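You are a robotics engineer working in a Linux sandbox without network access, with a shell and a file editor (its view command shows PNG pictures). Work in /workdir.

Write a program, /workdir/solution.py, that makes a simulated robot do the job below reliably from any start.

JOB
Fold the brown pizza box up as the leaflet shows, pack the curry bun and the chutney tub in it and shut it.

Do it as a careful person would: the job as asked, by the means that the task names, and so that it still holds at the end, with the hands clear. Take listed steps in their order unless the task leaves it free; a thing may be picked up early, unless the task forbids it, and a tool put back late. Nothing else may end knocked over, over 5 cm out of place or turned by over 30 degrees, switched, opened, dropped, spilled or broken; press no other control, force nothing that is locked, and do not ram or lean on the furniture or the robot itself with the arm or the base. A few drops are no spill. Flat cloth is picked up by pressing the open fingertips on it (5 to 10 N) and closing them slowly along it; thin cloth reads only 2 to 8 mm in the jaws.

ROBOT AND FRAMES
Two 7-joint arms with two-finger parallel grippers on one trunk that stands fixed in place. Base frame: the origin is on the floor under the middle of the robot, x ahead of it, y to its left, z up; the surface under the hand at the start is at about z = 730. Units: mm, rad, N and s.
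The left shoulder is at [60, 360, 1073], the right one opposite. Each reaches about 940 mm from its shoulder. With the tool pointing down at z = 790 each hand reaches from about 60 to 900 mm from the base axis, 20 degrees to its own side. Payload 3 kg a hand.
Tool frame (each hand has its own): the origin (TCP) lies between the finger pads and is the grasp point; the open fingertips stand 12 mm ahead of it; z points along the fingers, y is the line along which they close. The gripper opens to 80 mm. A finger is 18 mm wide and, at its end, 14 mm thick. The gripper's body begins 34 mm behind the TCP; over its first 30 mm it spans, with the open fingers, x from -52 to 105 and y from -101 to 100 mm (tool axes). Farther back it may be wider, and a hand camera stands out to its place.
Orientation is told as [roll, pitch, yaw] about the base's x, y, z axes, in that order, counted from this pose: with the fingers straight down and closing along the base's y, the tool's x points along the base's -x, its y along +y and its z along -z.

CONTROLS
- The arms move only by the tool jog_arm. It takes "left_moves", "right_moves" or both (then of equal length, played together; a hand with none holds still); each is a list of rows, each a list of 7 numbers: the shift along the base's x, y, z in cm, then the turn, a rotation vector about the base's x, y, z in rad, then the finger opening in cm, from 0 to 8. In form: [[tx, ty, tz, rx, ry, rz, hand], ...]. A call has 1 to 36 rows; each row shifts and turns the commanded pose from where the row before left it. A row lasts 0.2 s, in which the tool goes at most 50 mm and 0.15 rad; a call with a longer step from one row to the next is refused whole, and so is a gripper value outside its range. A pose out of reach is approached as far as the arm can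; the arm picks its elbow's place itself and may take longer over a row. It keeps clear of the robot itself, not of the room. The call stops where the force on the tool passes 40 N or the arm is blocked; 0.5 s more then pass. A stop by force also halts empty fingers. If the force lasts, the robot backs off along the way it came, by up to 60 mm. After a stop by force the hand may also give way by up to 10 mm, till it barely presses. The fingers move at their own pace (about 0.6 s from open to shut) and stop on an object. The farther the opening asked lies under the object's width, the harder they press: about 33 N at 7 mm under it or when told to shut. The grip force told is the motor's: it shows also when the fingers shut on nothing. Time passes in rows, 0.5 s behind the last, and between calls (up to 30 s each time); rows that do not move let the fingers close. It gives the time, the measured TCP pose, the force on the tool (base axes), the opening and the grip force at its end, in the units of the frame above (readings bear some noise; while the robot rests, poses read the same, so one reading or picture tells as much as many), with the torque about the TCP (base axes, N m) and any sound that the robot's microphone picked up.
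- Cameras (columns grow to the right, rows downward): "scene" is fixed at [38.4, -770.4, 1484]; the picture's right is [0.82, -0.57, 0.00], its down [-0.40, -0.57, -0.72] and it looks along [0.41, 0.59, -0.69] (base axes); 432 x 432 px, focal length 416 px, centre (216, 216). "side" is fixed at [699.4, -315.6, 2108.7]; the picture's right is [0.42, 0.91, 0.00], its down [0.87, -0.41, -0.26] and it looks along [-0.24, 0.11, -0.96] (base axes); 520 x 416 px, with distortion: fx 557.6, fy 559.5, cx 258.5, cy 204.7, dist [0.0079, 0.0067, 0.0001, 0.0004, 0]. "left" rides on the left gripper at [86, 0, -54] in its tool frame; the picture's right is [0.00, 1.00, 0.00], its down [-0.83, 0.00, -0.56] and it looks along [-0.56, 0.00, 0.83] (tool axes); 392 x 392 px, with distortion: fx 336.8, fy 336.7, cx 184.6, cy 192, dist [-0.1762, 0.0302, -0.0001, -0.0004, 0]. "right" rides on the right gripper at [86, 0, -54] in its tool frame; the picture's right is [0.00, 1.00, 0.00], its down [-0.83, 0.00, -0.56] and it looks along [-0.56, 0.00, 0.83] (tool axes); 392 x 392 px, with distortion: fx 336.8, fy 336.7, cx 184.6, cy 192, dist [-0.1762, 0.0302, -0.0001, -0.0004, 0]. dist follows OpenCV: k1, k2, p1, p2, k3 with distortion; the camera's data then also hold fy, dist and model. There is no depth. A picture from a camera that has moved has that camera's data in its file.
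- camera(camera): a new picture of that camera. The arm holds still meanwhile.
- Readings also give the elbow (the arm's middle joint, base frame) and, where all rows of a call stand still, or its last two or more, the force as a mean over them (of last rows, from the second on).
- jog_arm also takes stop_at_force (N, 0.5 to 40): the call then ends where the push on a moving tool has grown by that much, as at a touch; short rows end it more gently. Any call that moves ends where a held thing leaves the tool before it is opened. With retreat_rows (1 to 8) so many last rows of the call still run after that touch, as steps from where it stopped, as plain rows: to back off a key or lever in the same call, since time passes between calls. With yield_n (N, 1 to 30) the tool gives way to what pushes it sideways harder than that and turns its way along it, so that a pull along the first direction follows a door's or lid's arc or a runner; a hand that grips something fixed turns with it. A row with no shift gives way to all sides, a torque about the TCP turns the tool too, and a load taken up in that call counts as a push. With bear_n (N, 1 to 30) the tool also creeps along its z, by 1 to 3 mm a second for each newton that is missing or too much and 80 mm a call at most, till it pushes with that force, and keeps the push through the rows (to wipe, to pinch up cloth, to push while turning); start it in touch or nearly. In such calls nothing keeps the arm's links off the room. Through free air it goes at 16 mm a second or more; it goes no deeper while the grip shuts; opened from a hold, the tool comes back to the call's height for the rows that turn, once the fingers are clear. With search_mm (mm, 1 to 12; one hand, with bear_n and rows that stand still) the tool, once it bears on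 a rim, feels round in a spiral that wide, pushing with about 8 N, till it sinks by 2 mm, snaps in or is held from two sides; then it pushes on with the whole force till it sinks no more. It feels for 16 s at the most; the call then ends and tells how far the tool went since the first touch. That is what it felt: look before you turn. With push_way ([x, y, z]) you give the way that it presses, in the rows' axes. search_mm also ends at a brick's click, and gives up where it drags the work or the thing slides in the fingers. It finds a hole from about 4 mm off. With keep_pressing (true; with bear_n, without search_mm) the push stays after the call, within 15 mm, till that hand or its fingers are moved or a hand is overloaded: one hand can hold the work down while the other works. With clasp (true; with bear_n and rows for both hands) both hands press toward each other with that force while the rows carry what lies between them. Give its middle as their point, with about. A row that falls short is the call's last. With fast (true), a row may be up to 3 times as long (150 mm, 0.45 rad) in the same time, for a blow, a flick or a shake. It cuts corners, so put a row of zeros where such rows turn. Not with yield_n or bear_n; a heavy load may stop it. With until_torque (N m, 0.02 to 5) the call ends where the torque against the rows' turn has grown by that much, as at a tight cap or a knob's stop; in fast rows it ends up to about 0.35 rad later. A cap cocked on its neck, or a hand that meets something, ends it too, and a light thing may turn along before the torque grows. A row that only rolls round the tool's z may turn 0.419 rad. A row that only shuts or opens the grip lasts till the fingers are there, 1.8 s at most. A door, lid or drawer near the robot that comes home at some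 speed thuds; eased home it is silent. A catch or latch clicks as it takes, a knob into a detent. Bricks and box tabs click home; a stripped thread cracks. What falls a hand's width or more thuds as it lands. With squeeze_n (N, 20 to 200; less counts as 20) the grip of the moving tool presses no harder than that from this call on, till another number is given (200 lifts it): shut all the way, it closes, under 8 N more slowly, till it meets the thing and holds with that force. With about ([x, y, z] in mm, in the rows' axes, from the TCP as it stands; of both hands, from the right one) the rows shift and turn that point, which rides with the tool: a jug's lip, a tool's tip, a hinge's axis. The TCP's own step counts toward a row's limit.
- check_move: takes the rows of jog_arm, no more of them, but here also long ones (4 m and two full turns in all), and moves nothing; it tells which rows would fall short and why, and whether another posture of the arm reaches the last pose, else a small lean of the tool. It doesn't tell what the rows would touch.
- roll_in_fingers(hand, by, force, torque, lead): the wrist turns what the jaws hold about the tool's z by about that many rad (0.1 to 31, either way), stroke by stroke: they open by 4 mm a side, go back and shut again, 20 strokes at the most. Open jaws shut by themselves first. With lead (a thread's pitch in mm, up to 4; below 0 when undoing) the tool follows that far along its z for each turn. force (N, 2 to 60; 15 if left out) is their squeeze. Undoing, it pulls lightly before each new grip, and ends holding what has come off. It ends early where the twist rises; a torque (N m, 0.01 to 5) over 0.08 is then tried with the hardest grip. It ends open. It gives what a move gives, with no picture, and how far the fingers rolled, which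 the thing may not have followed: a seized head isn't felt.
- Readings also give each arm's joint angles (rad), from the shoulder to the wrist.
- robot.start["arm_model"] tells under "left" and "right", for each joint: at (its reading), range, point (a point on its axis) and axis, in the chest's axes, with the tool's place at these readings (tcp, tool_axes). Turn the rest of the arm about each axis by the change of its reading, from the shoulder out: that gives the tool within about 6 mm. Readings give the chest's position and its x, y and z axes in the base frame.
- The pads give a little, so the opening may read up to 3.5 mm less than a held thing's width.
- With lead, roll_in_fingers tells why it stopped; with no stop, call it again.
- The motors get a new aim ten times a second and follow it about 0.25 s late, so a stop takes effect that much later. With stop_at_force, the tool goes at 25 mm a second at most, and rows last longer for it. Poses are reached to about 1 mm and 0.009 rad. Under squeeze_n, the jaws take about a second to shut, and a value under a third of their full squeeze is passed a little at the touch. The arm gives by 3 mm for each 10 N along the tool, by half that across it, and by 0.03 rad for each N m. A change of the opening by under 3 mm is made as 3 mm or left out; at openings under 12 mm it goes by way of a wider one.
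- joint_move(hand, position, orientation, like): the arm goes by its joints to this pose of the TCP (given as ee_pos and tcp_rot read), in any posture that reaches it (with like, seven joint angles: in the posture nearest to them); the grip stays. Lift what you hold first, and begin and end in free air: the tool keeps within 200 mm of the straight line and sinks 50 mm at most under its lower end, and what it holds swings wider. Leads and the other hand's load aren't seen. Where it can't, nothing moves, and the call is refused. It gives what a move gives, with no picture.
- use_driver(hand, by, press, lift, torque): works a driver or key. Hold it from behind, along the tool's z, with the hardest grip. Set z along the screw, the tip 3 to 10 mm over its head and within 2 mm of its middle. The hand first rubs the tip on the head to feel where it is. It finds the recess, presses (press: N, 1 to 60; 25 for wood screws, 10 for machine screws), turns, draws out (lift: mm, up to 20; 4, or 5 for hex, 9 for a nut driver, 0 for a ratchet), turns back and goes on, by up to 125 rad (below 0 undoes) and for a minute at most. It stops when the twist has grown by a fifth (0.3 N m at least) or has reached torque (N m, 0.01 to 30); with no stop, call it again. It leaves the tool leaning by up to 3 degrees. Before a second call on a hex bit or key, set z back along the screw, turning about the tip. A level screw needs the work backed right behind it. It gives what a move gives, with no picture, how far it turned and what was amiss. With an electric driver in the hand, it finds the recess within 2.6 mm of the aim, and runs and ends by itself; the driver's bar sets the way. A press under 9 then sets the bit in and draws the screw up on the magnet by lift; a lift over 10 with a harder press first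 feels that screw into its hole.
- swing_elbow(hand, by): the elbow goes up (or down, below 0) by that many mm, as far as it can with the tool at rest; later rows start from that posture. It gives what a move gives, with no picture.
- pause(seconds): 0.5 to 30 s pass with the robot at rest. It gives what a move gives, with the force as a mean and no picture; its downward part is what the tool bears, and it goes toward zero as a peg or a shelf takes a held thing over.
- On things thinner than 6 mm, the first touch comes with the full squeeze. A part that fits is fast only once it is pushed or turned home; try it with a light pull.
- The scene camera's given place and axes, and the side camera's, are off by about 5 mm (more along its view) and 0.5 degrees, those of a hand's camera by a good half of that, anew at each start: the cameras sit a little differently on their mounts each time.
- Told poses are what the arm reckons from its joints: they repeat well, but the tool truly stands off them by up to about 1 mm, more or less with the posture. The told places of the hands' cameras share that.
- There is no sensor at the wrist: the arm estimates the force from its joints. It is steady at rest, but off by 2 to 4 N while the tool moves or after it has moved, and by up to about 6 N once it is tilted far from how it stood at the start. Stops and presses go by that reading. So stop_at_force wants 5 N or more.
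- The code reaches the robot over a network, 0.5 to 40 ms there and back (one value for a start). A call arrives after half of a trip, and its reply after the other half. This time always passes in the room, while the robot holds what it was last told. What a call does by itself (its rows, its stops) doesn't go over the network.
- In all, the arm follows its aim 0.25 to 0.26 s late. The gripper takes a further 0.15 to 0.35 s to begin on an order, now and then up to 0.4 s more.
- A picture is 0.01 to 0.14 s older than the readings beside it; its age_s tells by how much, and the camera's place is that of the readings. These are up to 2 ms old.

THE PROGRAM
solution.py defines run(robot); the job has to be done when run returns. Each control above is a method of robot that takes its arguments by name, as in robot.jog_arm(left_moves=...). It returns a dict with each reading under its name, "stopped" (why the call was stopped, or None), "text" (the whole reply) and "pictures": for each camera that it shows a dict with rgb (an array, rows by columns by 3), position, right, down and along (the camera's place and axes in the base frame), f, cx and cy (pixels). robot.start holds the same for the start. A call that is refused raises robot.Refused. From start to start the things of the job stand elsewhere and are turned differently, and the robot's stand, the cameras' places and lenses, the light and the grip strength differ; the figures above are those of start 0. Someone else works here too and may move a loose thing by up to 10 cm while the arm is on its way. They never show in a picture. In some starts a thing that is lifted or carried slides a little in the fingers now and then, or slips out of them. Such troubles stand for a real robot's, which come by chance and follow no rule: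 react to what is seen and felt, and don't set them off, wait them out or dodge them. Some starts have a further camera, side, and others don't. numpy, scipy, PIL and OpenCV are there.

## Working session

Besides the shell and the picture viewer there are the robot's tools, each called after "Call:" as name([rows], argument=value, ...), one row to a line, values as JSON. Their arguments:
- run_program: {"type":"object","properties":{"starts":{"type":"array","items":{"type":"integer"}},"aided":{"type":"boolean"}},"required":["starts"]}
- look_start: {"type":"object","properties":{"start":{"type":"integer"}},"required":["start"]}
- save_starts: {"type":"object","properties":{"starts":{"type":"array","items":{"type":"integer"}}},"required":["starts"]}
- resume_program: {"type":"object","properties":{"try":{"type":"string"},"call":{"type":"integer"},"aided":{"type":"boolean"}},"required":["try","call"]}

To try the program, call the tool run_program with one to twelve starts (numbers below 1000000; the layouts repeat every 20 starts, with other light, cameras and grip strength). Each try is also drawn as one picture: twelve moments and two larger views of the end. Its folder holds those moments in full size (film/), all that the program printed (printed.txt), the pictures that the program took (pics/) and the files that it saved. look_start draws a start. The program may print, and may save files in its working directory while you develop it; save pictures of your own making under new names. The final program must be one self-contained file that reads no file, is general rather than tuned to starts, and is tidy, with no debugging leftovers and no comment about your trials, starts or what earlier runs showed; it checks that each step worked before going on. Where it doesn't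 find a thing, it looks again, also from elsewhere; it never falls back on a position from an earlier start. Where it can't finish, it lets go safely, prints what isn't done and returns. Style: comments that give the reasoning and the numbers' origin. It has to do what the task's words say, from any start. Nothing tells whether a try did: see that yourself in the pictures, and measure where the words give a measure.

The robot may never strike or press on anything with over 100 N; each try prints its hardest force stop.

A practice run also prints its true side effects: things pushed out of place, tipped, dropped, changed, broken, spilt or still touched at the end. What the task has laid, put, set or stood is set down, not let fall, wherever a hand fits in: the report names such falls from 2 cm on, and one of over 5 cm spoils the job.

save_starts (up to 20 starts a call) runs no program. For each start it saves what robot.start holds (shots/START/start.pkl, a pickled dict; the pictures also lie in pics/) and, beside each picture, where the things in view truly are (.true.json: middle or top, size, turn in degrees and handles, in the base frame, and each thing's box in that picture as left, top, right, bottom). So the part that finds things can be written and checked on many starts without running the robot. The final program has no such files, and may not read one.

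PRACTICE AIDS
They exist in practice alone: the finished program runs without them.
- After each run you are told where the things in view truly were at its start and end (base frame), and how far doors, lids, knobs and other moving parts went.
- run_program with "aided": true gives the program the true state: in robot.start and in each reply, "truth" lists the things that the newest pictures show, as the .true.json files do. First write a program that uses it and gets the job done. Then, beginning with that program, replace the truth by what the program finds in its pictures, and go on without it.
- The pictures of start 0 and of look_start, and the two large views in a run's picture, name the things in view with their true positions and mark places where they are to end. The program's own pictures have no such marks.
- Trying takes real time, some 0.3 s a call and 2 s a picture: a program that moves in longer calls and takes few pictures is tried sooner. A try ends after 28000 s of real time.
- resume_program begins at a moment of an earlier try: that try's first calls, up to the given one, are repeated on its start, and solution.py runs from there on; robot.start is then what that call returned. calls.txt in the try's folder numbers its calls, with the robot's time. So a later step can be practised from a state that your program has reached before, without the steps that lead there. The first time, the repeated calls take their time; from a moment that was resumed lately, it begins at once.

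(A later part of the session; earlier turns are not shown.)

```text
truly, at the start (base frame, mm): brown pizza box middle [423.0, 32.0, 732.0], turned -178.0 degrees; curry bun middle [452.0, 289.0, 757.0], turned 120.0 degrees; brown pizza box inside top [423.0, 31.0, 733.0], turned -178.0 degrees; chutney tub middle [547.0, 345.0, 757.0], turned 120.0 degrees; pizza box leaflet middle [665.0, -155.0, 863.0], turned -92.0 degrees; brown pizza box left side middle [531.0, 37.0, 731.0], turned to 0.0 degrees (shut 90.0, open 0.0); brown pizza box left back ear middle [535.0, -76.0, 731.0], turned to 0.0 degrees (shut 90.0, open 0.0); serving board middle [487.0, 310.0, 736.0], turned 120.0 degrees; brown pizza box back wall middle [427.0, -81.0, 731.0], turned to 0.0 degrees (shut 90.0, open 0.0); brown pizza box left front ear middle [526.0, 152.0, 732.0], turned to -0.0 degrees (shut 90.0, open 0.0); brown pizza box left lid wing middle [530.0, -188.0, 731.0], turned to 0.0 degrees (shut 90.0, open 0.0); brown pizza box front wall middle [419.0, 146.0, 732.0], turned to 0.0 degrees (shut 90.0, open 0.0); brown pizza box lid middle [432.0, -189.0, 731.0], turned to 0.0 degrees (shut 90.0, open 0.0); teal t-shirt middle [472.0, 690.0, 752.0], its own corners (two of the hem, then the upper outer ends) [[421.0, 667.0, 733.0], [476.0, 696.0, 732.0], [504.0, 628.0, 731.0], [428.0, 805.0, 731.0]], the middle of its top edge [517.0, 725.0, 732.0], 22% lying open; brown pizza box wall top middle [418.0, 171.0, 732.0], turned to -0.0 degrees (shut 90.0, open 0.0); brown pizza box right side middle [315.0, 28.0, 732.0], turned to -0.0 degrees (shut 90.0, open 0.0)
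truly, at the end (base frame, mm): brown pizza box middle [388.0, 10.0, 732.0], turned -179.0 degrees; curry bun middle [455.0, 292.0, 757.0], turned 120.0 degrees; brown pizza box inside top [388.0, 8.0, 733.0], turned -179.0 degrees; chutney tub middle [549.0, 347.0, 756.0], turned 121.0 degrees; brown pizza box left front ear middle [458.0, 112.0, 760.0], turned to 60.3 degrees (shut 90.0, open 0.0); brown pizza box inner wall middle [386.0, 126.0, 782.0], turned to 27.2 degrees (shut 90.0, open 0.0); brown pizza box left side middle [482.0, 11.0, 752.0], turned to 69.3 degrees (shut 90.0, open 0.0); brown pizza box wall top middle [386.0, 136.0, 760.0], turned to 55.3 degrees (shut 90.0, open 0.0); brown pizza box lid flap middle [393.0, -315.0, 732.0], turned to 0.0 degrees (shut 90.0, open 0.0); brown pizza box front wall middle [386.0, 119.0, 744.0], turned to 35.7 degrees (shut 90.0, open 0.0); brown pizza box lid middle [392.0, -212.0, 731.0], turned to 0.1 degrees (shut 90.0, open 0.0); brown pizza box left lid wing middle [490.0, -213.0, 732.0], turned to 0.1 degrees (shut 90.0, open 0.0); brown pizza box right front ear middle [317.0, 106.0, 760.0], turned to 71.0 degrees (shut 90.0, open 0.0); brown pizza box right lid wing middle [293.0, -216.0, 732.0], turned to 0.1 degrees (shut 90.0, open 0.0); brown pizza box left back ear middle [462.0, -84.0, 760.0], turned to 74.4 degrees (shut 90.0, open 0.0); brown pizza box back wall middle [390.0, -104.0, 732.0], turned to -0.1 degrees (shut 90.0, open 0.0)
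truly, parts that move: brown pizza box left side turns from 90 (shut) to 0 (open) degrees: 0 at the start, 0 to 119.2 on the way, 69.3 at the end; brown pizza box left back ear turns from 90 (shut) to 0 (open) degrees: 0 at the start, 0 to 148.5 on the way, 74.4 at the end; brown pizza box back wall turns from 90 (shut) to 0 (open) degrees: 0 at the start, -0.4 to 0.5 on the way, -0.1 at the end; brown pizza box left front ear turns from 90 (shut) to 0 (open) degrees: -0 at the start, -0 to 105.3 on the way, 60.3 at the end; brown pizza box left lid wing turns from 90 (shut) to 0 (open) degrees: 0 at the start, 0 to 0.1 on the way, 0.1 at the end; brown pizza box front wall turns from 90 (shut) to 0 (open) degrees: 0 at the start, -0.1 to 95.1 on the way, 35.7 at the end; brown pizza box lid turns from 90 (shut) to 0 (open) degrees: 0 at the start, -0.5 to 0.1 on the way, 0.1 at the end; brown pizza box wall top turns from 90 (shut) to 0 (open) degrees: -0 at the start, -0.1 to 97.6 on the way, 55.3 at the end
Could not lock the inner wall: right hand out of reach, approached as far as the arm can: row 4 (row 4: the arm would meet the other arm; short by 8.0 mm and 0.0 rad)
A hand could not draw back: right hand out of reach, approached as far as the arm can: row 4 (row 4: the arm would meet the robot's body; short by 6.0 mm and 0.0 rad)
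A hand could not draw back: right hand out of reach, approached as far as the arm can: row 1 (row 1: the arm would meet the robot's body; short by 13.0 mm and 0.0 rad)
Could not lock the inner wall: stopped in row 12 (left hand): the force on the tool passed its limit at 47 N (the readings are from after the stop); the commanded pose is now the measured one
Could not lock the inner wall: stopped (right hand): the arm was blocked; the commanded pose is now the measured one
A hand could not draw back: stopped in row 3 (right hand): the arm was blocked; the commanded pose is now the measured one
A hand could not draw back: stopped in row 2 (right hand): the arm was blocked; the commanded pose is now the measured one
Not done: lock the inner wall; set the back ears; bring the lid within reach; fold the near wing; fold the far wing; fold the flap; raise back wall and lid; pack the curry bun; pack the chutney tub; shut the box

start 40: the program ran to its end; ended at 913 s after 493 calls; force stops 0; side effects: none; picture: runs/092_start40/film.png
truly, at the start (base frame, mm): brown pizza box middle [393.0, -232.0, 731.0], turned -177.0 degrees; curry bun middle [467.0, 179.0, 757.0], turned 24.0 degrees; brown pizza box inside top [393.0, -233.0, 733.0], turned -177.0 degrees; chutney tub middle [511.0, 78.0, 756.0], turned 24.0 degrees; pizza box leaflet middle [713.0, -348.0, 863.0], turned -89.0 degrees; brown pizza box left back ear middle [507.0, -338.0, 731.0], turned to 0.0 degrees (shut 90.0, open 0.0); brown pizza box left side middle [501.0, -226.0, 731.0], turned to 0.0 degrees (shut 90.0, open 0.0); serving board middle [483.0, 142.0, 736.0], turned 24.0 degrees; brown pizza box back wall middle [399.0, -345.0, 731.0], turned to -0.0 degrees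 (shut 90.0, open 0.0); brown pizza box left lid wing middle [503.0, -450.0, 731.0], turned to 0.0 degrees (shut 90.0, open 0.0); brown pizza box left front ear middle [494.0, -111.0, 731.0], turned to -0.0 degrees (shut 90.0, open 0.0); brown pizza box lid middle [405.0, -452.0, 731.0], turned to 0.0 degrees (shut 90.0, open 0.0); brown pizza box front wall middle [387.0, -118.0, 731.0], turned to -0.0 degrees (shut 90.0, open 0.0); brown pizza box wall top middle [385.0, -94.0, 731.0], turned to 0.0 degrees (shut 90.0, open 0.0); brown pizza box right back ear middle [291.0, -350.0, 731.0], turned to 0.0 degrees (shut 90.0, open 0.0); brown pizza box right side middle [285.0, -237.0, 731.0], turned to 0.0 degrees (shut 90.0, open 0.0)
truly, at the end (base frame, mm): brown pizza box middle [391.0, -119.0, 731.0], turned -180.0 degrees; curry bun middle [367.0, -124.0, 748.0], turned 0.0 degrees; brown pizza box inside top [391.0, -121.0, 733.0], turned -180.0 degrees; chutney tub middle [434.0, -126.0, 747.0], turned 24.0 degrees; brown pizza box wall top middle [391.0, -30.0, 775.0], turned to 79.6 degrees (shut 90.0, open 0.0); brown pizza box front wall middle [391.0, -27.0, 753.0], turned to 89.4 degrees (shut 90.0, open 0.0); brown pizza box back wall middle [392.0, -212.0, 753.0], turned to 87.1 degrees (shut 90.0, open 0.0); brown pizza box inner wall middle [391.0, -34.0, 755.0], turned to 99.3 degrees (shut 90.0, open 0.0); brown pizza box lid flap middle [391.0, -39.0, 758.0], turned to 86.8 degrees (shut 90.0, open 0.0); brown pizza box right front ear middle [331.0, -31.0, 753.0], turned to 89.5 degrees (shut 90.0, open 0.0); brown pizza box left front ear middle [451.0, -30.0, 753.0], turned to 89.5 degrees (shut 90.0, open 0.0); brown pizza box left back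 ear middle [454.0, -207.0, 753.0], turned to 89.7 degrees (shut 90.0, open 0.0); serving board middle [483.0, 142.0, 736.0], turned 24.0 degrees; brown pizza box right back ear middle [329.0, -208.0, 753.0], turned to 89.6 degrees (shut 90.0, open 0.0); brown pizza box lid middle [391.0, -126.0, 775.0], turned to 92.7 degrees (shut 90.0, open 0.0); brown pizza box left lid wing middle [473.0, -123.0, 758.0], turned to 90.2 degrees (shut 90.0, open 0.0)
truly, parts that move: brown pizza box left back ear turns from 90 (shut) to 0 (open) degrees: 0 at the start, 0 to 160.3 on the way, 89.7 at the end; brown pizza box left side turns from 90 (shut) to 0 (open) degrees: 0 at the start, 0 to 123 on the way, 89 at the end; brown pizza box back wall turns from 90 (shut) to 0 (open) degrees: -0 at the start, -0.3 to 90.8 on the way, 87.1 at the end; brown pizza box left lid wing turns from 90 (shut) to 0 (open) degrees: 0 at the start, 0 to 161.8 on the way, 90.2 at the end; brown pizza box left front ear turns from 90 (shut) to 0 (open) degrees: -0 at the start, -0 to 108.3 on the way, 89.5 at the end; brown pizza box lid turns from 90 (shut) to 0 (open) degrees: 0 at the start, -1 to 92.7 on the way, 92.7 at the end; brown pizza box front wall turns from 90 (shut) to 0 (open) degrees: -0 at the start, -0.1 to 97.4 on the way, 89.4 at the end; brown pizza box wall top turns from 90 (shut) to 0 (open) degrees: 0 at the start, 0 to 97.8 on the way, 79.6 at the end
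Could not fold the front wall up: its edge does not come off the table
Could not shut the box: the lid does not stay down
The box is folded, packed and shut.
```

```bash
cd /workdir; wc -l src/*; cat src/a_head.py src/b_box.py
```

```text
   58 src/a_head.py
  116 src/b_box.py
  253 src/c_sight.py
   58 src/c_things.py
  168 src/d_hands.py
  664 src/e_job.py
 1317 total
import math

import cv2
import numpy as np
from scipy.optimize import least_squares
from scipy.spatial.transform import Rotation

TABLE_Z = 730.0        # told by the task
TIP_AHEAD = 12.0       # the fingertips stand this far ahead of the TCP
OPEN = 80.0            # widest opening of the jaws
NARROW = 14.0          # fingers that are shut tight jar the arm when they are pushed sideways
FINGER_THICK = 14.0    # along the closing line
FINGER_WIDE = 18.0     # across it
LEFT, RIGHT = 'left', 'right'
OTHER = {LEFT: RIGHT, RIGHT: LEFT}
LOST = 'left the tool'  # words of the stop for a lost load


class Failed(Exception):
    """A step did not come off."""


def cos_sin(degrees):
    return math.cos(math.radians(degrees)), math.sin(math.radians(degrees))


def turn_x(degrees):
    c, s = cos_sin(degrees)
    return np.array([[1, 0, 0], [0, c, -s], [0, s, c]])


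def turn_y(degrees):
    c, s = cos_sin(degrees)
    return np.array([[c, 0, s], [0, 1, 0], [-s, 0, c]])


def turn_z(degrees):
    c, s = cos_sin(degrees)
    return np.array([[c, -s, 0], [s, c, 0], [0, 0, 1]])


def vec(*numbers):
    return np.array(numbers, float)


def unit(vectors):
    return vectors / np.linalg.norm(vectors, axis=-1, keepdims=True)


# Tool axes with the fingers straight down. Turned by a quarter, with its camera toward its own
# shoulder's side, a hand takes only 52 mm of room toward the other one, and its jaws close along u.
DOWN = np.diag([-1.0, 1.0, -1.0])
ACROSS = {LEFT: turn_z(-90) @ DOWN, RIGHT: turn_z(90) @ DOWN}


def leaning(hand, degrees):
    """The hand across, with its wrist tipped away from the other arm."""
    return turn_x(degrees if hand == RIGHT else -degrees) @ ACROSS[hand]


# --------------------------------------------------------------------------------------- the box
# Box frame: the origin is on the table under the middle of the base, v points to the front wall,
# u to the side that is farther from the robot, w up. Sizes are measured on the flat blank.

CARD = 3.0                      # thickness; the creases turn about the middle of it
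BASE_U, BASE_V = 86.4, 91.6     # creases round the base
SIDE_V, SIDE_DEEP = 88.0, 43.4  # half length and depth of a side; the ears hang on its ends
FRONT_EDGE_V = 183.0            # free edge of front wall, wall top and inner wall
LID_V, FLAP_V = -134.6, -307.5  # creases at the two ends of the lid
WING_U, WING_DEEP = 81.8, 35.2
SHOULDER_V, SHOULDER_DEEP, SHOULDER_SLANT = -161.0, 30.8, 0.55     # where a finger meets a wing's slanted edge
FLAP_DEEP = 34.7
WALL_TOP = 46.6                 # height of the folded front wall
FAR, NEAR = 1, -1               # sign of u
FRONT, BACK = 1, -1             # sign of v
# Angles with the inner wall locked, and after it has sprung out again.
LOCKED = {'front wall': 90, 'wall top': 82, 'inner wall': 98, ('side', FAR): 88, ('side', NEAR): 88,
          ('ear', FAR, FRONT): 90, ('ear', NEAR, FRONT): 90}
SPRUNG = dict(zip(LOCKED, (46, 47, 54, 72, 72, 73, 73)))


class Panel:
    """A flat convex piece of the blank. Its first two corners lie on the crease to its parent."""

    def __init__(self, parent, corners):
        self.parent = parent
        corners = np.array(corners, float)
        edges = np.roll(corners, -1, axis=0) - corners
        normals = unit(edges) @ [[0, -1], [1, 0]]
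        normals *= np.sign((corners[0] - corners.mean(axis=0)) @ normals[0])
        self.corners, self.normals, self.limits = corners, normals, (corners * normals).sum(axis=1)
        self.pivot = vec(*corners[0], CARD / 2)
        self.axis = np.cross([*-normals[0], 0], [0, 0, 1])
        spots = [(corner + edge * part, normal)
                 for corner, edge, normal, length in zip(corners, edges, normals, np.linalg.norm(edges, axis=1))
                 for part in np.arange(2.5, length - 2, 3) / length]
        self.rim, self.outward = (np.array(column) for column in zip(*spots))


def _panels():
    def strip(u0, v0, u1, v1):
        return [(-u0, v0), (u0, v0), (u1, v1), (-u1, v1)]

    panels = {'base': Panel(None, strip(BASE_U, -BASE_V, BASE_U, BASE_V)),
              'front wall': Panel('base', strip(87.8, BASE_V, 87.8, 134.7)),
              'wall top': Panel('front wall', strip(85.5, 134.7, 85.5, 141.6)),
              'inner wall': Panel('wall top', strip(84.3, 141.6, 81.4, FRONT_EDGE_V)),
              'back wall': Panel('base', strip(87.8, -BASE_V, 87.8, LID_V)),
              'lid': Panel('back wall', strip(82.4, LID_V, 82.4, FLAP_V)),
              'flap': Panel('lid', strip(77.2, FLAP_V, 65.2, FLAP_V - FLAP_DEEP))}
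    side, wing = BASE_U + SIDE_DEEP, WING_U + WING_DEEP
    for sign in (FAR, NEAR):
        def mirrored(*corners):
            return [(sign * u, v) for u, v in corners]

        panels['side', sign] = Panel('base', mirrored(
            (BASE_U, -SIDE_V), (BASE_U, SIDE_V), (side, SIDE_V), (side, -SIDE_V)))
        panels['tab', sign] = Panel('inner wall', mirrored(
            (32, FRONT_EDGE_V), (64, FRONT_EDGE_V), (63, 185.9), (33, 185.9)))
        panels['wing', sign] = Panel('lid', mirrored(
            (WING_U, -301.6), (WING_U, -139.8), (94.5, -144.9), (105, -156), (wing, -178), (wing, -287.2)))
        for end, tip in ((FRONT, 144.7), (BACK, 138.6)):
            panels['ear', sign, end] = Panel(('side', sign), mirrored(
                (89.3, end * SIDE_V), (127.8, end * SIDE_V), (127.8, end * (tip - 20)), (117.8, end * tip),
                (89.3, end * tip)))
    return panels


PANELS = _panels()


class Box:
    """Where the box lies ('x', 'y', 'yaw') and how far each panel is folded up, in degrees."""

    PLACE = ('x', 'y', 'yaw')

    def __init__(self, values=()):
        self.values = {**dict.fromkeys((*self.PLACE, *PANELS), 0.0), **dict(values)}

    def __getitem__(self, name):
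        return self.values[name]

    def but(self, changes):
        return Box({**self.values, **dict(changes)})

    @property
    def place(self):
        return vec(*(self[name] for name in self.PLACE))

    def frames(self):
        """For each panel the turn and shift that take it from the flat blank to the base frame."""
        frames = {'base': (turn_z(self['yaw']), vec(self['x'], self['y'], TABLE_Z))}
        for name, panel in PANELS.items():
            if panel.parent:
                turn, shift = frames[panel.parent]
                fold = cv2.Rodrigues(panel.axis * math.radians(self[name]))[0]
                frames[name] = turn @ fold, shift + turn @ (panel.pivot - fold @ panel.pivot)
        return frames

    def faces(self, eye):
        """For each panel: its frame, the eye in that frame and the height of the face seen from there."""
        for name, (turn, shift) in self.frames().items():
            own_eye = turn.T @ (eye - shift)
            yield name, turn, shift, own_eye, CARD * (own_eye[2] > CARD / 2)

    def covers(self, eye, rays):
        """Which of the rays meet a face of the card."""
        hit = np.zeros(len(rays), bool)
        for name, turn, _, own_eye, height in self.faces(eye):
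            own_rays = rays @ turn
            reach = (height - own_eye[2]) / (own_rays[:, 2] + 1e-12)
            spots = own_eye[:2] + reach[:, None] * own_rays[:, :2]
            hit |= (reach > 0) & (spots @ PANELS[name].normals.T <= PANELS[name].limits).all(axis=1)
        return hit
```

```bash
cd /workdir; cat src/d_hands.py
```

```text
# ---------------------------------------------------------------------------------------- moving

class Hands:
    """Moves the hands. Places are those of the fingertips' middle, in the frame last set."""

    # Joint angles. With the elbows swung out the hands can work 100 mm apart, else only 200.
    POSTURE = {LEFT: vec(-0.68, 0.28, 1.32, 2.34, -0.4, 0.78, -0.65),
               RIGHT: vec(1.3, -0.88, -1.4, 2.55, -1.02, 1.1, -0.95)}
    FULL_SWING, HALF_SWING, LEAST_SWING = 245, 175, 70      # of the right elbow: in that posture, and for more distance
    ELBOW_ARM = 290         # radius of the elbow's swing
    SHOULDER = {LEFT: vec(60, 360), RIGHT: vec(60, -360)}
    REACH = 795             # from the shoulder, level, with the fingers down on the table
    ROWS_A_CALL = 36
    ROW_TURN = 0.13        # rad, under the 0.15 allowed

    def __init__(self, robot):
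        self.robot = robot
        self.reading = robot.start
        self.aim = {hand: self.pose(hand) for hand in (LEFT, RIGHT)}
        self.grip = {LEFT: OPEN, RIGHT: OPEN}
        self.swing = self.FULL_SWING
        self.clicks = 0
        self.set_frame(0, 0, 0)

    def set_frame(self, x, y, yaw):
        self.origin, self.axes = vec(x, y, TABLE_Z), turn_z(yaw)

    def pose(self, hand):
        """Measured TCP and tool axes in the base frame."""
        turn = Rotation.from_euler('xyz', self.reading[hand + '_tcp_rot']).as_matrix()
        return vec(*self.reading[hand + '_ee_pos']), turn @ DOWN

    def _tip_of(self, tcp, tool):
        return self.axes.T @ (tcp + TIP_AHEAD * tool[:, 2] - self.origin)

    def tip(self, hand):
        return self._tip_of(*self.pose(hand))

    def aimed_tip(self, hand):
        return self._tip_of(*self.aim[hand])

    def aimed_tool(self, hand):
        return self.axes.T @ self.aim[hand][1]

    def force(self, hand):
        return self.axes.T @ vec(*self.reading[hand + '_contact_force'])

    def opening(self, hand):
        return self.reading[hand + '_opening']

    def grip_force(self, hand):
        return self.reading[hand + '_grip_force']

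    def reachable(self, hand, tip, easy=False):
        """The nearest place at that height which the arm reaches with the fingers down; if easy, without drawing its
        elbow in. The higher the hand, the sooner the arm meets the body."""
        away = (self.origin + self.axes @ vec(*tip))[:2] - self.SHOULDER[hand]
        distance = np.linalg.norm(away)
        least = np.interp(tip[2], (10, 45, 75, 170), (290, 335, 340, 345) if easy else (245, 277, 305, 320))
        return vec(*tip) + self.axes.T @ vec(*unit(away), 0) * (np.clip(distance, least, self.REACH) - distance)

    def _placed(self, tip, tool):
        tool = self.axes @ tool
        return self.origin + self.axes @ vec(*tip) - TIP_AHEAD * tool[:, 2], tool

    def _rows(self, hand, stops, tool, grip, step, least=1):
        """Rows through the stops: each a place, or a pair of a place and tool axes. grip may be one for each."""
        tool = self.aimed_tool(hand) if tool is None else tool
        grip = self.grip[hand] if grip is None else grip
        rows, (tcp, axes) = [], self.aim[hand]
        for stop, opening in zip(stops, np.broadcast_to(grip, len(stops))):
            to_tcp, to_axes = self._placed(*stop) if len(stop) == 2 else self._placed(stop, tool)
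            shift, turn = to_tcp - tcp, Rotation.from_matrix(to_axes @ axes.T).as_rotvec()
            count = max(least, math.ceil(np.linalg.norm(shift) / step), math.ceil(np.linalg.norm(turn) / self.ROW_TURN))
            rows += [[float(n) for n in (*shift / count / 10, *turn / count, opening / 10)]] * count
            tcp, axes = to_tcp, to_axes
        return rows

    def _play(self, rows, **options):
        length = max(map(len, rows.values()))
        rows = {hand: own + [[0.0] * 6 + own[-1][6:]] * (length - len(own)) for hand, own in rows.items()}
        for first in range(0, length, self.ROWS_A_CALL):
            part = {hand: own[first:first + self.ROWS_A_CALL] for hand, own in rows.items()}
            self.reading = self.robot.jog_arm(**{hand + '_moves': own for hand, own in part.items()}, **options)
            self.clicks += self.reading['text'].count('click')
            for hand, own in part.items():
                tcp, axes = self.aim[hand]
                for row in own:
                    tcp, axes = tcp + 10 * vec(*row[:3]), Rotation.from_rotvec(row[3:6]).as_matrix() @ axes
                self.aim[hand], self.grip[hand] = (tcp, axes), 10 * own[-1][6]
            short = [f'{key}: {text}' for key, text in self.reading.items() if 'out of reach' in key]
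            if self.reading['stopped'] or short:
                self.aim = {hand: self.pose(hand) for hand in self.aim}
                raise Failed(short[0] if short else self.reading['stopped'])

    def go(self, hand, *stops, tool=None, grip=None, step=40, **options):
        """Through the stops, at most step mm a row."""
        self._play({hand: self._rows(hand, stops, tool, grip, step)}, **options)

    def fly(self, hand, *stops, **options):
        """A move that ends in free air. The arm settles about 1 mm off its aim; taking the measured
        pose as the aim makes the next move correct that."""
        self.go(hand, *stops, **options)
        self.aim[hand] = self.pose(hand)

    def fly_together(self, stops, grip=OPEN, step=40):
        """Each hand to its stop, in step with the other, so that they keep their distance on the way."""
        count = max(len(self._rows(hand, [stop], None, grip, step)) for hand, stop in stops.items())
        self._play({hand: self._rows(hand, [stop], None, grip, step, count) for hand, stop in stops.items()})
        self.aim.update({hand: self.pose(hand) for hand in stops})

    def shift(self, hand, *by, **options):
        self.go(hand, self.aimed_tip(hand) + by, **options)

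    def jaws(self, hand, grip, rows=3, **options):
        """A light touch that ends while the jaws move stops the call as a lost load; they go on regardless."""
        try:
            self.go(hand, *[self.aimed_tip(hand)] * rows, grip=grip, **options)
        except Failed as trouble:
            if LOST not in str(trouble):
                raise

    def press(self, hand, force):
        """From a light touch, bears down till the hand pushes with that force. Gives the force reached."""
        for _ in range(4):
            missing = force - self.force(hand)[2]
            if missing > 2:
                self.shift(hand, 0, 0, -missing / 3.3, step=2)      # the arm gives 3 mm or more for 10 N
        return self.force(hand)[2]

    def touch_down(self, hand):
        """Lowers the hand slowly till it meets something; gives the fingertips' height there."""
        try:
            self.shift(hand, 0, 0, -4 - self.tip(hand)[2], step=2.5, stop_at_force=6)
        except Failed:
            pass
        return self.tip(hand)[2]

    def wait(self, seconds):
        self.reading = self.robot.pause(seconds=seconds)

    def extra_swing(self):
        """How much farther than wanted the right elbow stands out of the upright plane through shoulder and hand. It
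        drifts outward with the moves, and the arm draws it in when the hand comes close to the body."""
        x, y = unit(self.pose(RIGHT)[0][:2] - self.SHOULDER[RIGHT])
        return (vec(*self.reading['right_elbow'][:2]) - self.SHOULDER[RIGHT]) @ (y, -x) - self.swing

    def limit_swing(self):
        """A wall may stand on the right, little beyond the full swing."""
        if self.extra_swing() > 10:
            rise = math.sqrt(max(self.ELBOW_ARM ** 2 - (self.swing + self.extra_swing()) ** 2, 100 ** 2))
            self.reading = self.robot.swing_elbow(hand=RIGHT, by=math.sqrt(self.ELBOW_ARM ** 2 - self.swing ** 2) - rise)
            self.aim[RIGHT] = self.pose(RIGHT)

    def take_posture(self, hand, tip, tool):
        """In stages, so that the hand does not swing wide on the way."""
        tcp, axes = self._placed(tip, tool)
        angles = Rotation.from_matrix(axes @ DOWN.T).as_euler('xyz')
        joints = vec(*self.reading[hand + '_joint angles'])
        stages = math.ceil(np.abs(self.POSTURE[hand] - joints).max() / 0.6)
        for like in np.linspace(joints, self.POSTURE[hand], stages + 1)[1:]:
            self.reading = self.robot.joint_move(hand=hand, position=tcp.tolist(), orientation=angles.tolist(),
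                                                 like=like.tolist())
            self.aim[hand] = self.pose(hand)
            if self.reading['stopped']:
                raise Failed(self.reading['stopped'])
```

```bash
cd /workdir; sed -n 1,330p src/e_job.py
```

```text
class Edge:
    """The free edge of a panel, and the hand that works on it. Where its jaws close across the edge, or are turned by
    some degrees to it, the pad of the open hand's outer finger does the work, else the side of both fingers. A slanted
    edge is pushed square to itself: by slant mm along v for each mm inward."""

    def __init__(self, panel, hand, crease, outward, depth, slant=0.0, turn=0):
        self.panel, self.hand, self.depth, self.slant, self.turn = panel, hand, depth, slant, turn
        self.crease, self.outward = vec(*crease, 0), vec(*outward, 0)
        self.facing = unit(self.outward + (0, slant, 0))
        self.grip = OPEN if outward[0] or turn else NARROW

    def finger(self, out, up, into=0.0, lean=0.0):
        """The hand with that finger's lower corner so far out from the crease and up from the table."""
        corner = self.crease + out * self.outward + vec(0, -self.slant * into, up + 0.5)
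        if self.grip == NARROW:
            tool, aside = leaning(self.hand, lean), 0
        else:       # tipped by 2.5 degrees, the other finger clears the card
            tool = turn_z(self.turn) @ ACROSS[self.hand]
            outer = np.sign(tool[:, 1] @ self.outward)
            tool, aside = tool @ turn_x(2.5 * outer), outer * OPEN / 2
        return corner - tool @ vec(-FINGER_WIDE / 2 * abs(self.outward[1]), aside, 0), tool

    def against(self, angle, into, under):
        """The finger against the panel at that angle, under mm below its edge and pressed into it. The narrow hand
        leans more and more, which keeps its body away from the other one."""
        c, s = cos_sin(angle)
        into *= self.facing @ self.outward
        if angle > 90:
            out, up = (self.depth - under) * c, (self.depth - under) * s
        else:
            out, up = (self.depth - into) * c, (self.depth - 0.3 * into) * s - under
        return self.finger(out + CARD / 2 * s, up + CARD / 2 * (1 - c), into, max(angle - 50, 0) / 4)


def on_lid(back_wall, lid, along, u=0.0, inside=0.0):
    """A place on the lid's outer face, along mm from its crease, with back wall and lid at these angles."""
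    turn, shift = Box({'back wall': back_wall, 'lid': lid}).frames()['lid']
    return turn @ vec(u, LID_V - along, inside) + shift - vec(0, 0, TABLE_Z)


def check(condition, trouble):
    if not condition:
        raise Failed(trouble)


# --------------------------------------------------------------------------------------- the job

class Job:
    TRIES = 4
    HOME = {LEFT: (470, 60, 200), RIGHT: (480, -370, 200)}      # free air with room for a joint move
    REST_V = {LEFT: 170, RIGHT: -300}       # a hand waits over its own end of the blank
    BEST_SPOT = vec(440, -75)       # both arms are at ease over the blank here
    VIEW_HEIGHT = 170               # from here a camera takes in the blank's whole width

    def __init__(self, robot):
        self.robot = robot
        self.hands = Hands(robot)
        self.cameras = {LEFT: Camera(), RIGHT: Camera()}
        self.box = Box()
        self.room = None        # what stands about on the table, and where its edge is
        self.last_seen = {}     # of bun and tub
        self.held = None        # by which hand, and how, the box is pressed down

    def steps(self):
        return [('find the blank', self.survey),
                ('fold the near side up', lambda: self.fold_side(NEAR)),
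                ('move the blank to free room', lambda: self.move_box((170, FRONT_EDGE_V + 32))),
                ('fold the far side up', lambda: self.fold_side(FAR)),
                ('fold the back ears in', lambda: self.fold_ears(BACK, 150)),
                ('fold the front ears in', lambda: self.fold_ears(FRONT, 105)),
                ('fold the front wall up', self.fold_front_wall),
                ('lock the inner wall', self.lock_inner_wall),
                ('set the back ears', lambda: self.fold_ears(BACK, 165, dwell=8)),
                ('bring the lid within reach', lambda: self.move_box((152, BASE_V + 45), Hands.REACH - 20)),
                ('fold the near wing', lambda: self.fold_wing(NEAR)),
                ('fold the far wing', lambda: self.fold_wing(FAR)),
                ('fold the flap', self.fold_flap),
                ('raise back wall and lid', self.raise_lid),
                ('pack the curry bun', lambda: self.pack(BUN)),
                ('pack the chutney tub', lambda: self.pack(TUB)),
                ('shut the box', self.shut)]

    def work(self):
        steps = self.steps()
        for done, (name, step) in enumerate(steps):
            if not self.attempt(name, step):
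                print('Not done:', '; '.join(name for name, _ in steps[done:]))
                return
        print('The box is folded, packed and shut.')

    def attempt(self, name, step):
        for tried in range(self.TRIES):
            try:
                if tried:
                    self.find_again()
                step()
                return True
            except (Failed, self.robot.Refused) as trouble:
                print(f'Could not {name}: {trouble}')
                self.let_go()
        return False

    def let_go(self):
        """Opens jaws that hold something, lifts both hands off the work and takes them apart."""
        hands, self.held = self.hands, None

        def open_up(hand):
            if hands.force(hand)[2] > 6:        # fingers that open under a press jar the arm
                hands.shift(hand, 0, 0, hands.force(hand)[2] / 2.5, step=3)
            if 1.5 < hands.opening(hand) < OPEN - 3:
                hands.jaws(hand, OPEN)

        def lift(height, apart):
            tips = {LEFT: hands.tip(LEFT) + (0, apart, 0), RIGHT: hands.tip(RIGHT) - (0, apart, 0)}
            hands.fly_together({hand: hands.reachable(hand, (u, v, max(w, height))) for hand, (u, v, w) in tips.items()},
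                               grip=None, step=20)

        for move in (lambda: open_up(LEFT), lambda: open_up(RIGHT), lambda: lift(60, 0), lambda: lift(120, 40)):
            for _ in range(2):
                try:
                    move()
                    break
                except (Failed, self.robot.Refused) as trouble:
                    print(f'A hand could not draw back: {trouble}')

    # ---- looking

    def picture(self, hand):
        data = self.robot.camera(camera=hand)['pictures'][hand]
        return Picture(self.cameras[hand], data, [
            (*self.hands.pose(each), hand_blocks(self.hands.opening(each), each == hand)) for each in (LEFT, RIGHT)])

    def believe(self, box):
        self.box = box
        self.hands.set_frame(*box.place)

    def fit(self, box, pictures, changed=None):
        """changed gives panels with the range of angles they may stand at; other folded ones may have crept.
        The place is fitted first, or a small shift of the box is taken for a large turn of a panel."""
        changed = changed or {}
        choices = [[{name: angle} for angle in range(low, high + 1, 4)] for name, (low, high) in changed.items()]
        loose = {'x': 6, 'y': 6, 'yaw': 2}
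        box, _ = fit_box(sweep(box, pictures, choices), pictures, loose, reaches=(16, 8))
        loose.update({name: 10 if name in changed else 3 for name in PANELS if name in changed or box[name]})
        box, share = fit_box(sweep(box, pictures, choices), pictures, loose, reaches=(8, 4, 3))
        check(share > 0.35, 'the box is not seen where it was')
        self.believe(box)

    def look(self, hands, changed=None):
        self.fit(self.box, [self.picture(hand) for hand in hands], changed)

    def view(self, hand, v, height=VIEW_HEIGHT, u=0):
        return self.hands.reachable(hand, (u, v, height), easy=True), ACROSS[hand]

    def look_from(self, hand, v, changed=None, u=0, height=VIEW_HEIGHT):
        """Looks with one hand from there and with the other, unless it holds the box, from where it waits."""
        views = {hand: self.view(hand, v, height, u)}
        if not self.held:
            other_v = max(self.REST_V[LEFT], v + 190) if hand == RIGHT else min(self.REST_V[RIGHT], v - 190)
            views[OTHER[hand]] = self.view(OTHER[hand], other_v)
        self.hands.fly_together(views)
        if not self.held:
            self.hands.limit_swing()
        self.look(views, changed)

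    def go_home(self):
        hands = self.hands
        hands.set_frame(0, 0, 0)
        try:
            hands.fly_together({hand: hands.reachable(hand, (*hands.tip(hand)[:2], 200)) for hand in self.HOME})
            hands.fly_together(self.HOME)
        except Failed:      # an arm at the end of a joint's range gets out of it by the joint move, if it is high enough
            if min(hands.tip(hand)[2] for hand in self.HOME) < 100:
                raise
        for hand, place in self.HOME.items():
            hands.take_posture(hand, place, ACROSS[hand])
        hands.limit_swing()
        hands.set_frame(*self.box.place)

    def survey(self):
        """Finds the blank, the things and free room from high up, and learns the cameras' true places from
        the blank's outline seen from several sides."""
        hands, pictures = self.hands, []
        hands.set_frame(0, 0, 0)
        tool = turn_y(24) @ DOWN        # the cameras then look nearly straight down
        for left_y, right_y in ((300, -90), (60, -370)):
            hands.fly_together({LEFT: ((430, left_y, 320), tool), RIGHT: ((430, right_y, 320), tool)})
            pictures += [self.picture(LEFT), self.picture(RIGHT)]
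        box, share = fit_box(TopView(pictures).find_box(Box()), pictures, {'x': 20, 'y': 20, 'yaw': 5})
        check(share > 0.2, 'no blank is in view')
        for thing in (BUN, TUB):
            self.last_seen[thing] = next((place for place in map(thing.find, pictures) if place is not None), None)

        self.believe(box)
        self.go_home()
        views = []
        for left_v, right_v, height in ((120, -150, self.VIEW_HEIGHT), (150, -240, 100)):
            hands.fly_together({LEFT: self.view(LEFT, left_v, height), RIGHT: self.view(RIGHT, right_v, height)})
            views += [self.picture(LEFT), self.picture(RIGHT)]
        box, share = fit_box(box, pictures + views, {'x': 20, 'y': 20, 'yaw': 5}, list(self.cameras.values()))
        check(share > 0.45, 'the blank is not seen alike from all sides')
        self.believe(box)
        top = TopView(pictures)
        self.room = top.clutter(box), top.table_edge()

    def free_spot(self, beyond, reach):
        """The place for the box, squared up to the robot, that leaves the hands room all round it, up to the (u, v) beyond,
        and has the far wing within that reach of the left shoulder. It goes little to the right, where the pictures end."""
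        clutter, table_edge = self.room
        best = vec(self.BEST_SPOT[0], max(self.BEST_SPOT[1], self.box['y']))

        def cost(spot):
            low, high = spot + (-150, -375), spot + beyond
            intrusion = np.minimum(clutter - low, high - clutter).min(axis=1)
            too_far = np.linalg.norm(spot + (85, SHOULDER_V - 8) - Hands.SHOULDER[LEFT]) - reach
            return 20 * intrusion.max(initial=0) + 30 * max(too_far, 0) + np.linalg.norm(spot - best)

        return min((vec(x, y) for x in np.arange(max(table_edge + 105, 380), 540, 5)
                    for y in self.box['y'] + np.arange(-80, 160, 5)), key=cost)

    def find_again(self):
        """After a mishap: looks from both ends for the box as it was last folded."""
        if self.room is None:
            return
        self.go_home()
        self.hands.fly_together({LEFT: self.view(LEFT, 150, 240), RIGHT: self.view(RIGHT, -230, 240)})
        pictures, box = [self.picture(LEFT), self.picture(RIGHT)], self.box
        for reach in (120, 40, 15):
            choices = [[{name: box[name] + scale * by} for by in np.linspace(-reach, reach, 17)]
                       for name, scale in (('x', 1), ('y', 1), ('yaw', 0.3))]
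            box = sweep(box, pictures, choices + [self.lid_choice(), [LOCKED, SPRUNG] if box['wall top'] else [{}]])
        self.fit(box, pictures)

    def lid_choice(self):
        """How back wall and lid may stand: once the flap is folded, anyhow."""
        if not self.box['flap']:
            return [{}]
        return [{'back wall': wall, 'lid': lid} for wall in range(0, 91, 6) for lid in range(0, wall + 7, 6)]

    # ---- holding and moving the box

    def descend(self, hand, tip, tool, grip=OPEN):
        """Brings the hand down from over the walls to the place."""
        self.hands.fly(hand, *[self.hands.reachable(hand, (*tip[:2], w)) for w in (75, 48) if w > tip[2]], tip,
                       tool=tool, grip=grip, step=30)

    def rise(self, hand, easy=False):
        """Takes the hand up over the walls."""
        u, v, w = self.hands.aimed_tip(hand)
        self.hands.fly(hand, *[self.hands.reachable(hand, (u, v, max(w, height)), easy) for height in (48, 75)],
                       step=25)

    def release(self):
        if self.held:
            hand, self.held = self.held[0], None
            self.hands.shift(hand, 0, 0, 14, step=7)
            self.rise(hand, easy=True)

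    def hold(self, hand, v, force=28, u=None, grip=OPEN):
        """Presses the card onto the table with the open fingers. Their friction stands up to nearly that force
        where the push points at them, and to about half of it where it passes 110 mm aside."""
        hands = self.hands
        if self.held != (hand, v, u):
            self.release()
            if hands.extra_swing() < -50:
                self.go_home()
            self.look_from(hand, v, height=90)
            above = self.view(hand, v, 45)[0]       # off the middle where the arm is cramped
            place = np.clip(above[0], 0, 45) if u is None else u, v
            hands.fly(hand, above, (*place, 12), grip=grip, step=30)
            hands.go(hand, (*place, 4.5), (*place, 1), step=2.5)
            self.held = hand, v, u
        check(hands.press(hand, force) > force / 2, 'the holding hand meets nothing')

    def pinch_side(self, hand, sign, v, tool):
        """Takes a side between the jaws, which sets it upright."""
        hands = self.hands
        self.descend(hand, (sign * 92, v, 14), tool)
        hands.go(hand, (sign * 92, v, 9), (sign * BASE_U, v, 9), step=3)
        hands.jaws(hand, 0, rows=5, squeeze_n=35)
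        check(1 < hands.opening(hand) < 8, 'the side is not between the jaws')

    def unpinch(self, hand):
        self.hands.jaws(hand, OPEN)
        self.rise(hand)

    def move_box(self, beyond, reach=np.inf):
        """Slides the box to the free spot by its near side."""
        hands, goal = self.hands, vec(*self.free_spot(beyond, reach), 0)
        for _ in range(self.TRIES):
            if (np.abs(self.box.place - goal) < (12, 12, 3)).all():
                return
            self.release()
            hands.fly(RIGHT, self.view(RIGHT, self.REST_V[RIGHT]))
            self.pinch_side(LEFT, NEAR, 0, ACROSS[LEFT])
            start = self.box.place
            self.believe(self.box.but(zip(Box.PLACE, goal)))
            hands.fly(RIGHT, self.view(RIGHT, self.REST_V[RIGHT]))
            hands.set_frame(0, 0, 0)
            hands.go(LEFT, *[(turn_z(yaw) @ vec(-BASE_U, 0, 9) + (x, y, 0), turn_z(yaw) @ ACROSS[LEFT])
                             for x, y, yaw in np.linspace(start, goal, 13)[1:]], step=15)
            hands.set_frame(*goal)
            self.unpinch(LEFT)
            self.look_from(LEFT, 110)
        raise Failed('the box does not follow the hand')

    # ---- folding

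    def drag_up(self, edge):
        """The fingertip stands on the table beside a flat panel, is pressed against its cut edge and takes it up by
        friction. That takes about 14 N on the edge; the held box stands up to 21."""
        hands, hand, depth = self.hands, edge.hand, edge.depth
        self.descend(hand, *edge.finger(depth + 7, 8), edge.grip)
        hands.go(hand, *[edge.finger(depth + 6, up) for up in (2.5, *np.arange(1.6, -2.1, -0.9))], step=3)
        level = np.clip(hands.tip(hand)[2] - edge.finger(0, 0)[0][2], -1, 1)        # of the table, as the arm reckons
        bite = [edge.against(0, into, -level - up) for into, up in ((-6, 0.8), (3.5, 0.8), (3.5, -2.5), (6, -2.5))]
        hands.go(hand, *bite, step=2.5)
        into = 6
        for _ in range(2):      # the arms give 1 mm for 2 to 4 N
            into += np.clip((21 - hands.force(hand) @ edge.facing) / 2.8, -3, 4)
            hands.go(hand, edge.against(0, into, 2.5 - level), step=2.5)
        hands.go(hand, *[edge.against(angle, into + angle / 20, 2.5 - level) for angle in range(6, 49, 7)], step=8)
        hands.go(hand, edge.finger(depth + 10, 35), step=20)
        self.rise(hand)

    def pry(self, edge, hold, view_v):
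        """Gets a flat panel to stay off the table. A crease keeps about 0.56 of what it is bent past 10 degrees."""
        for _ in range(6):
```

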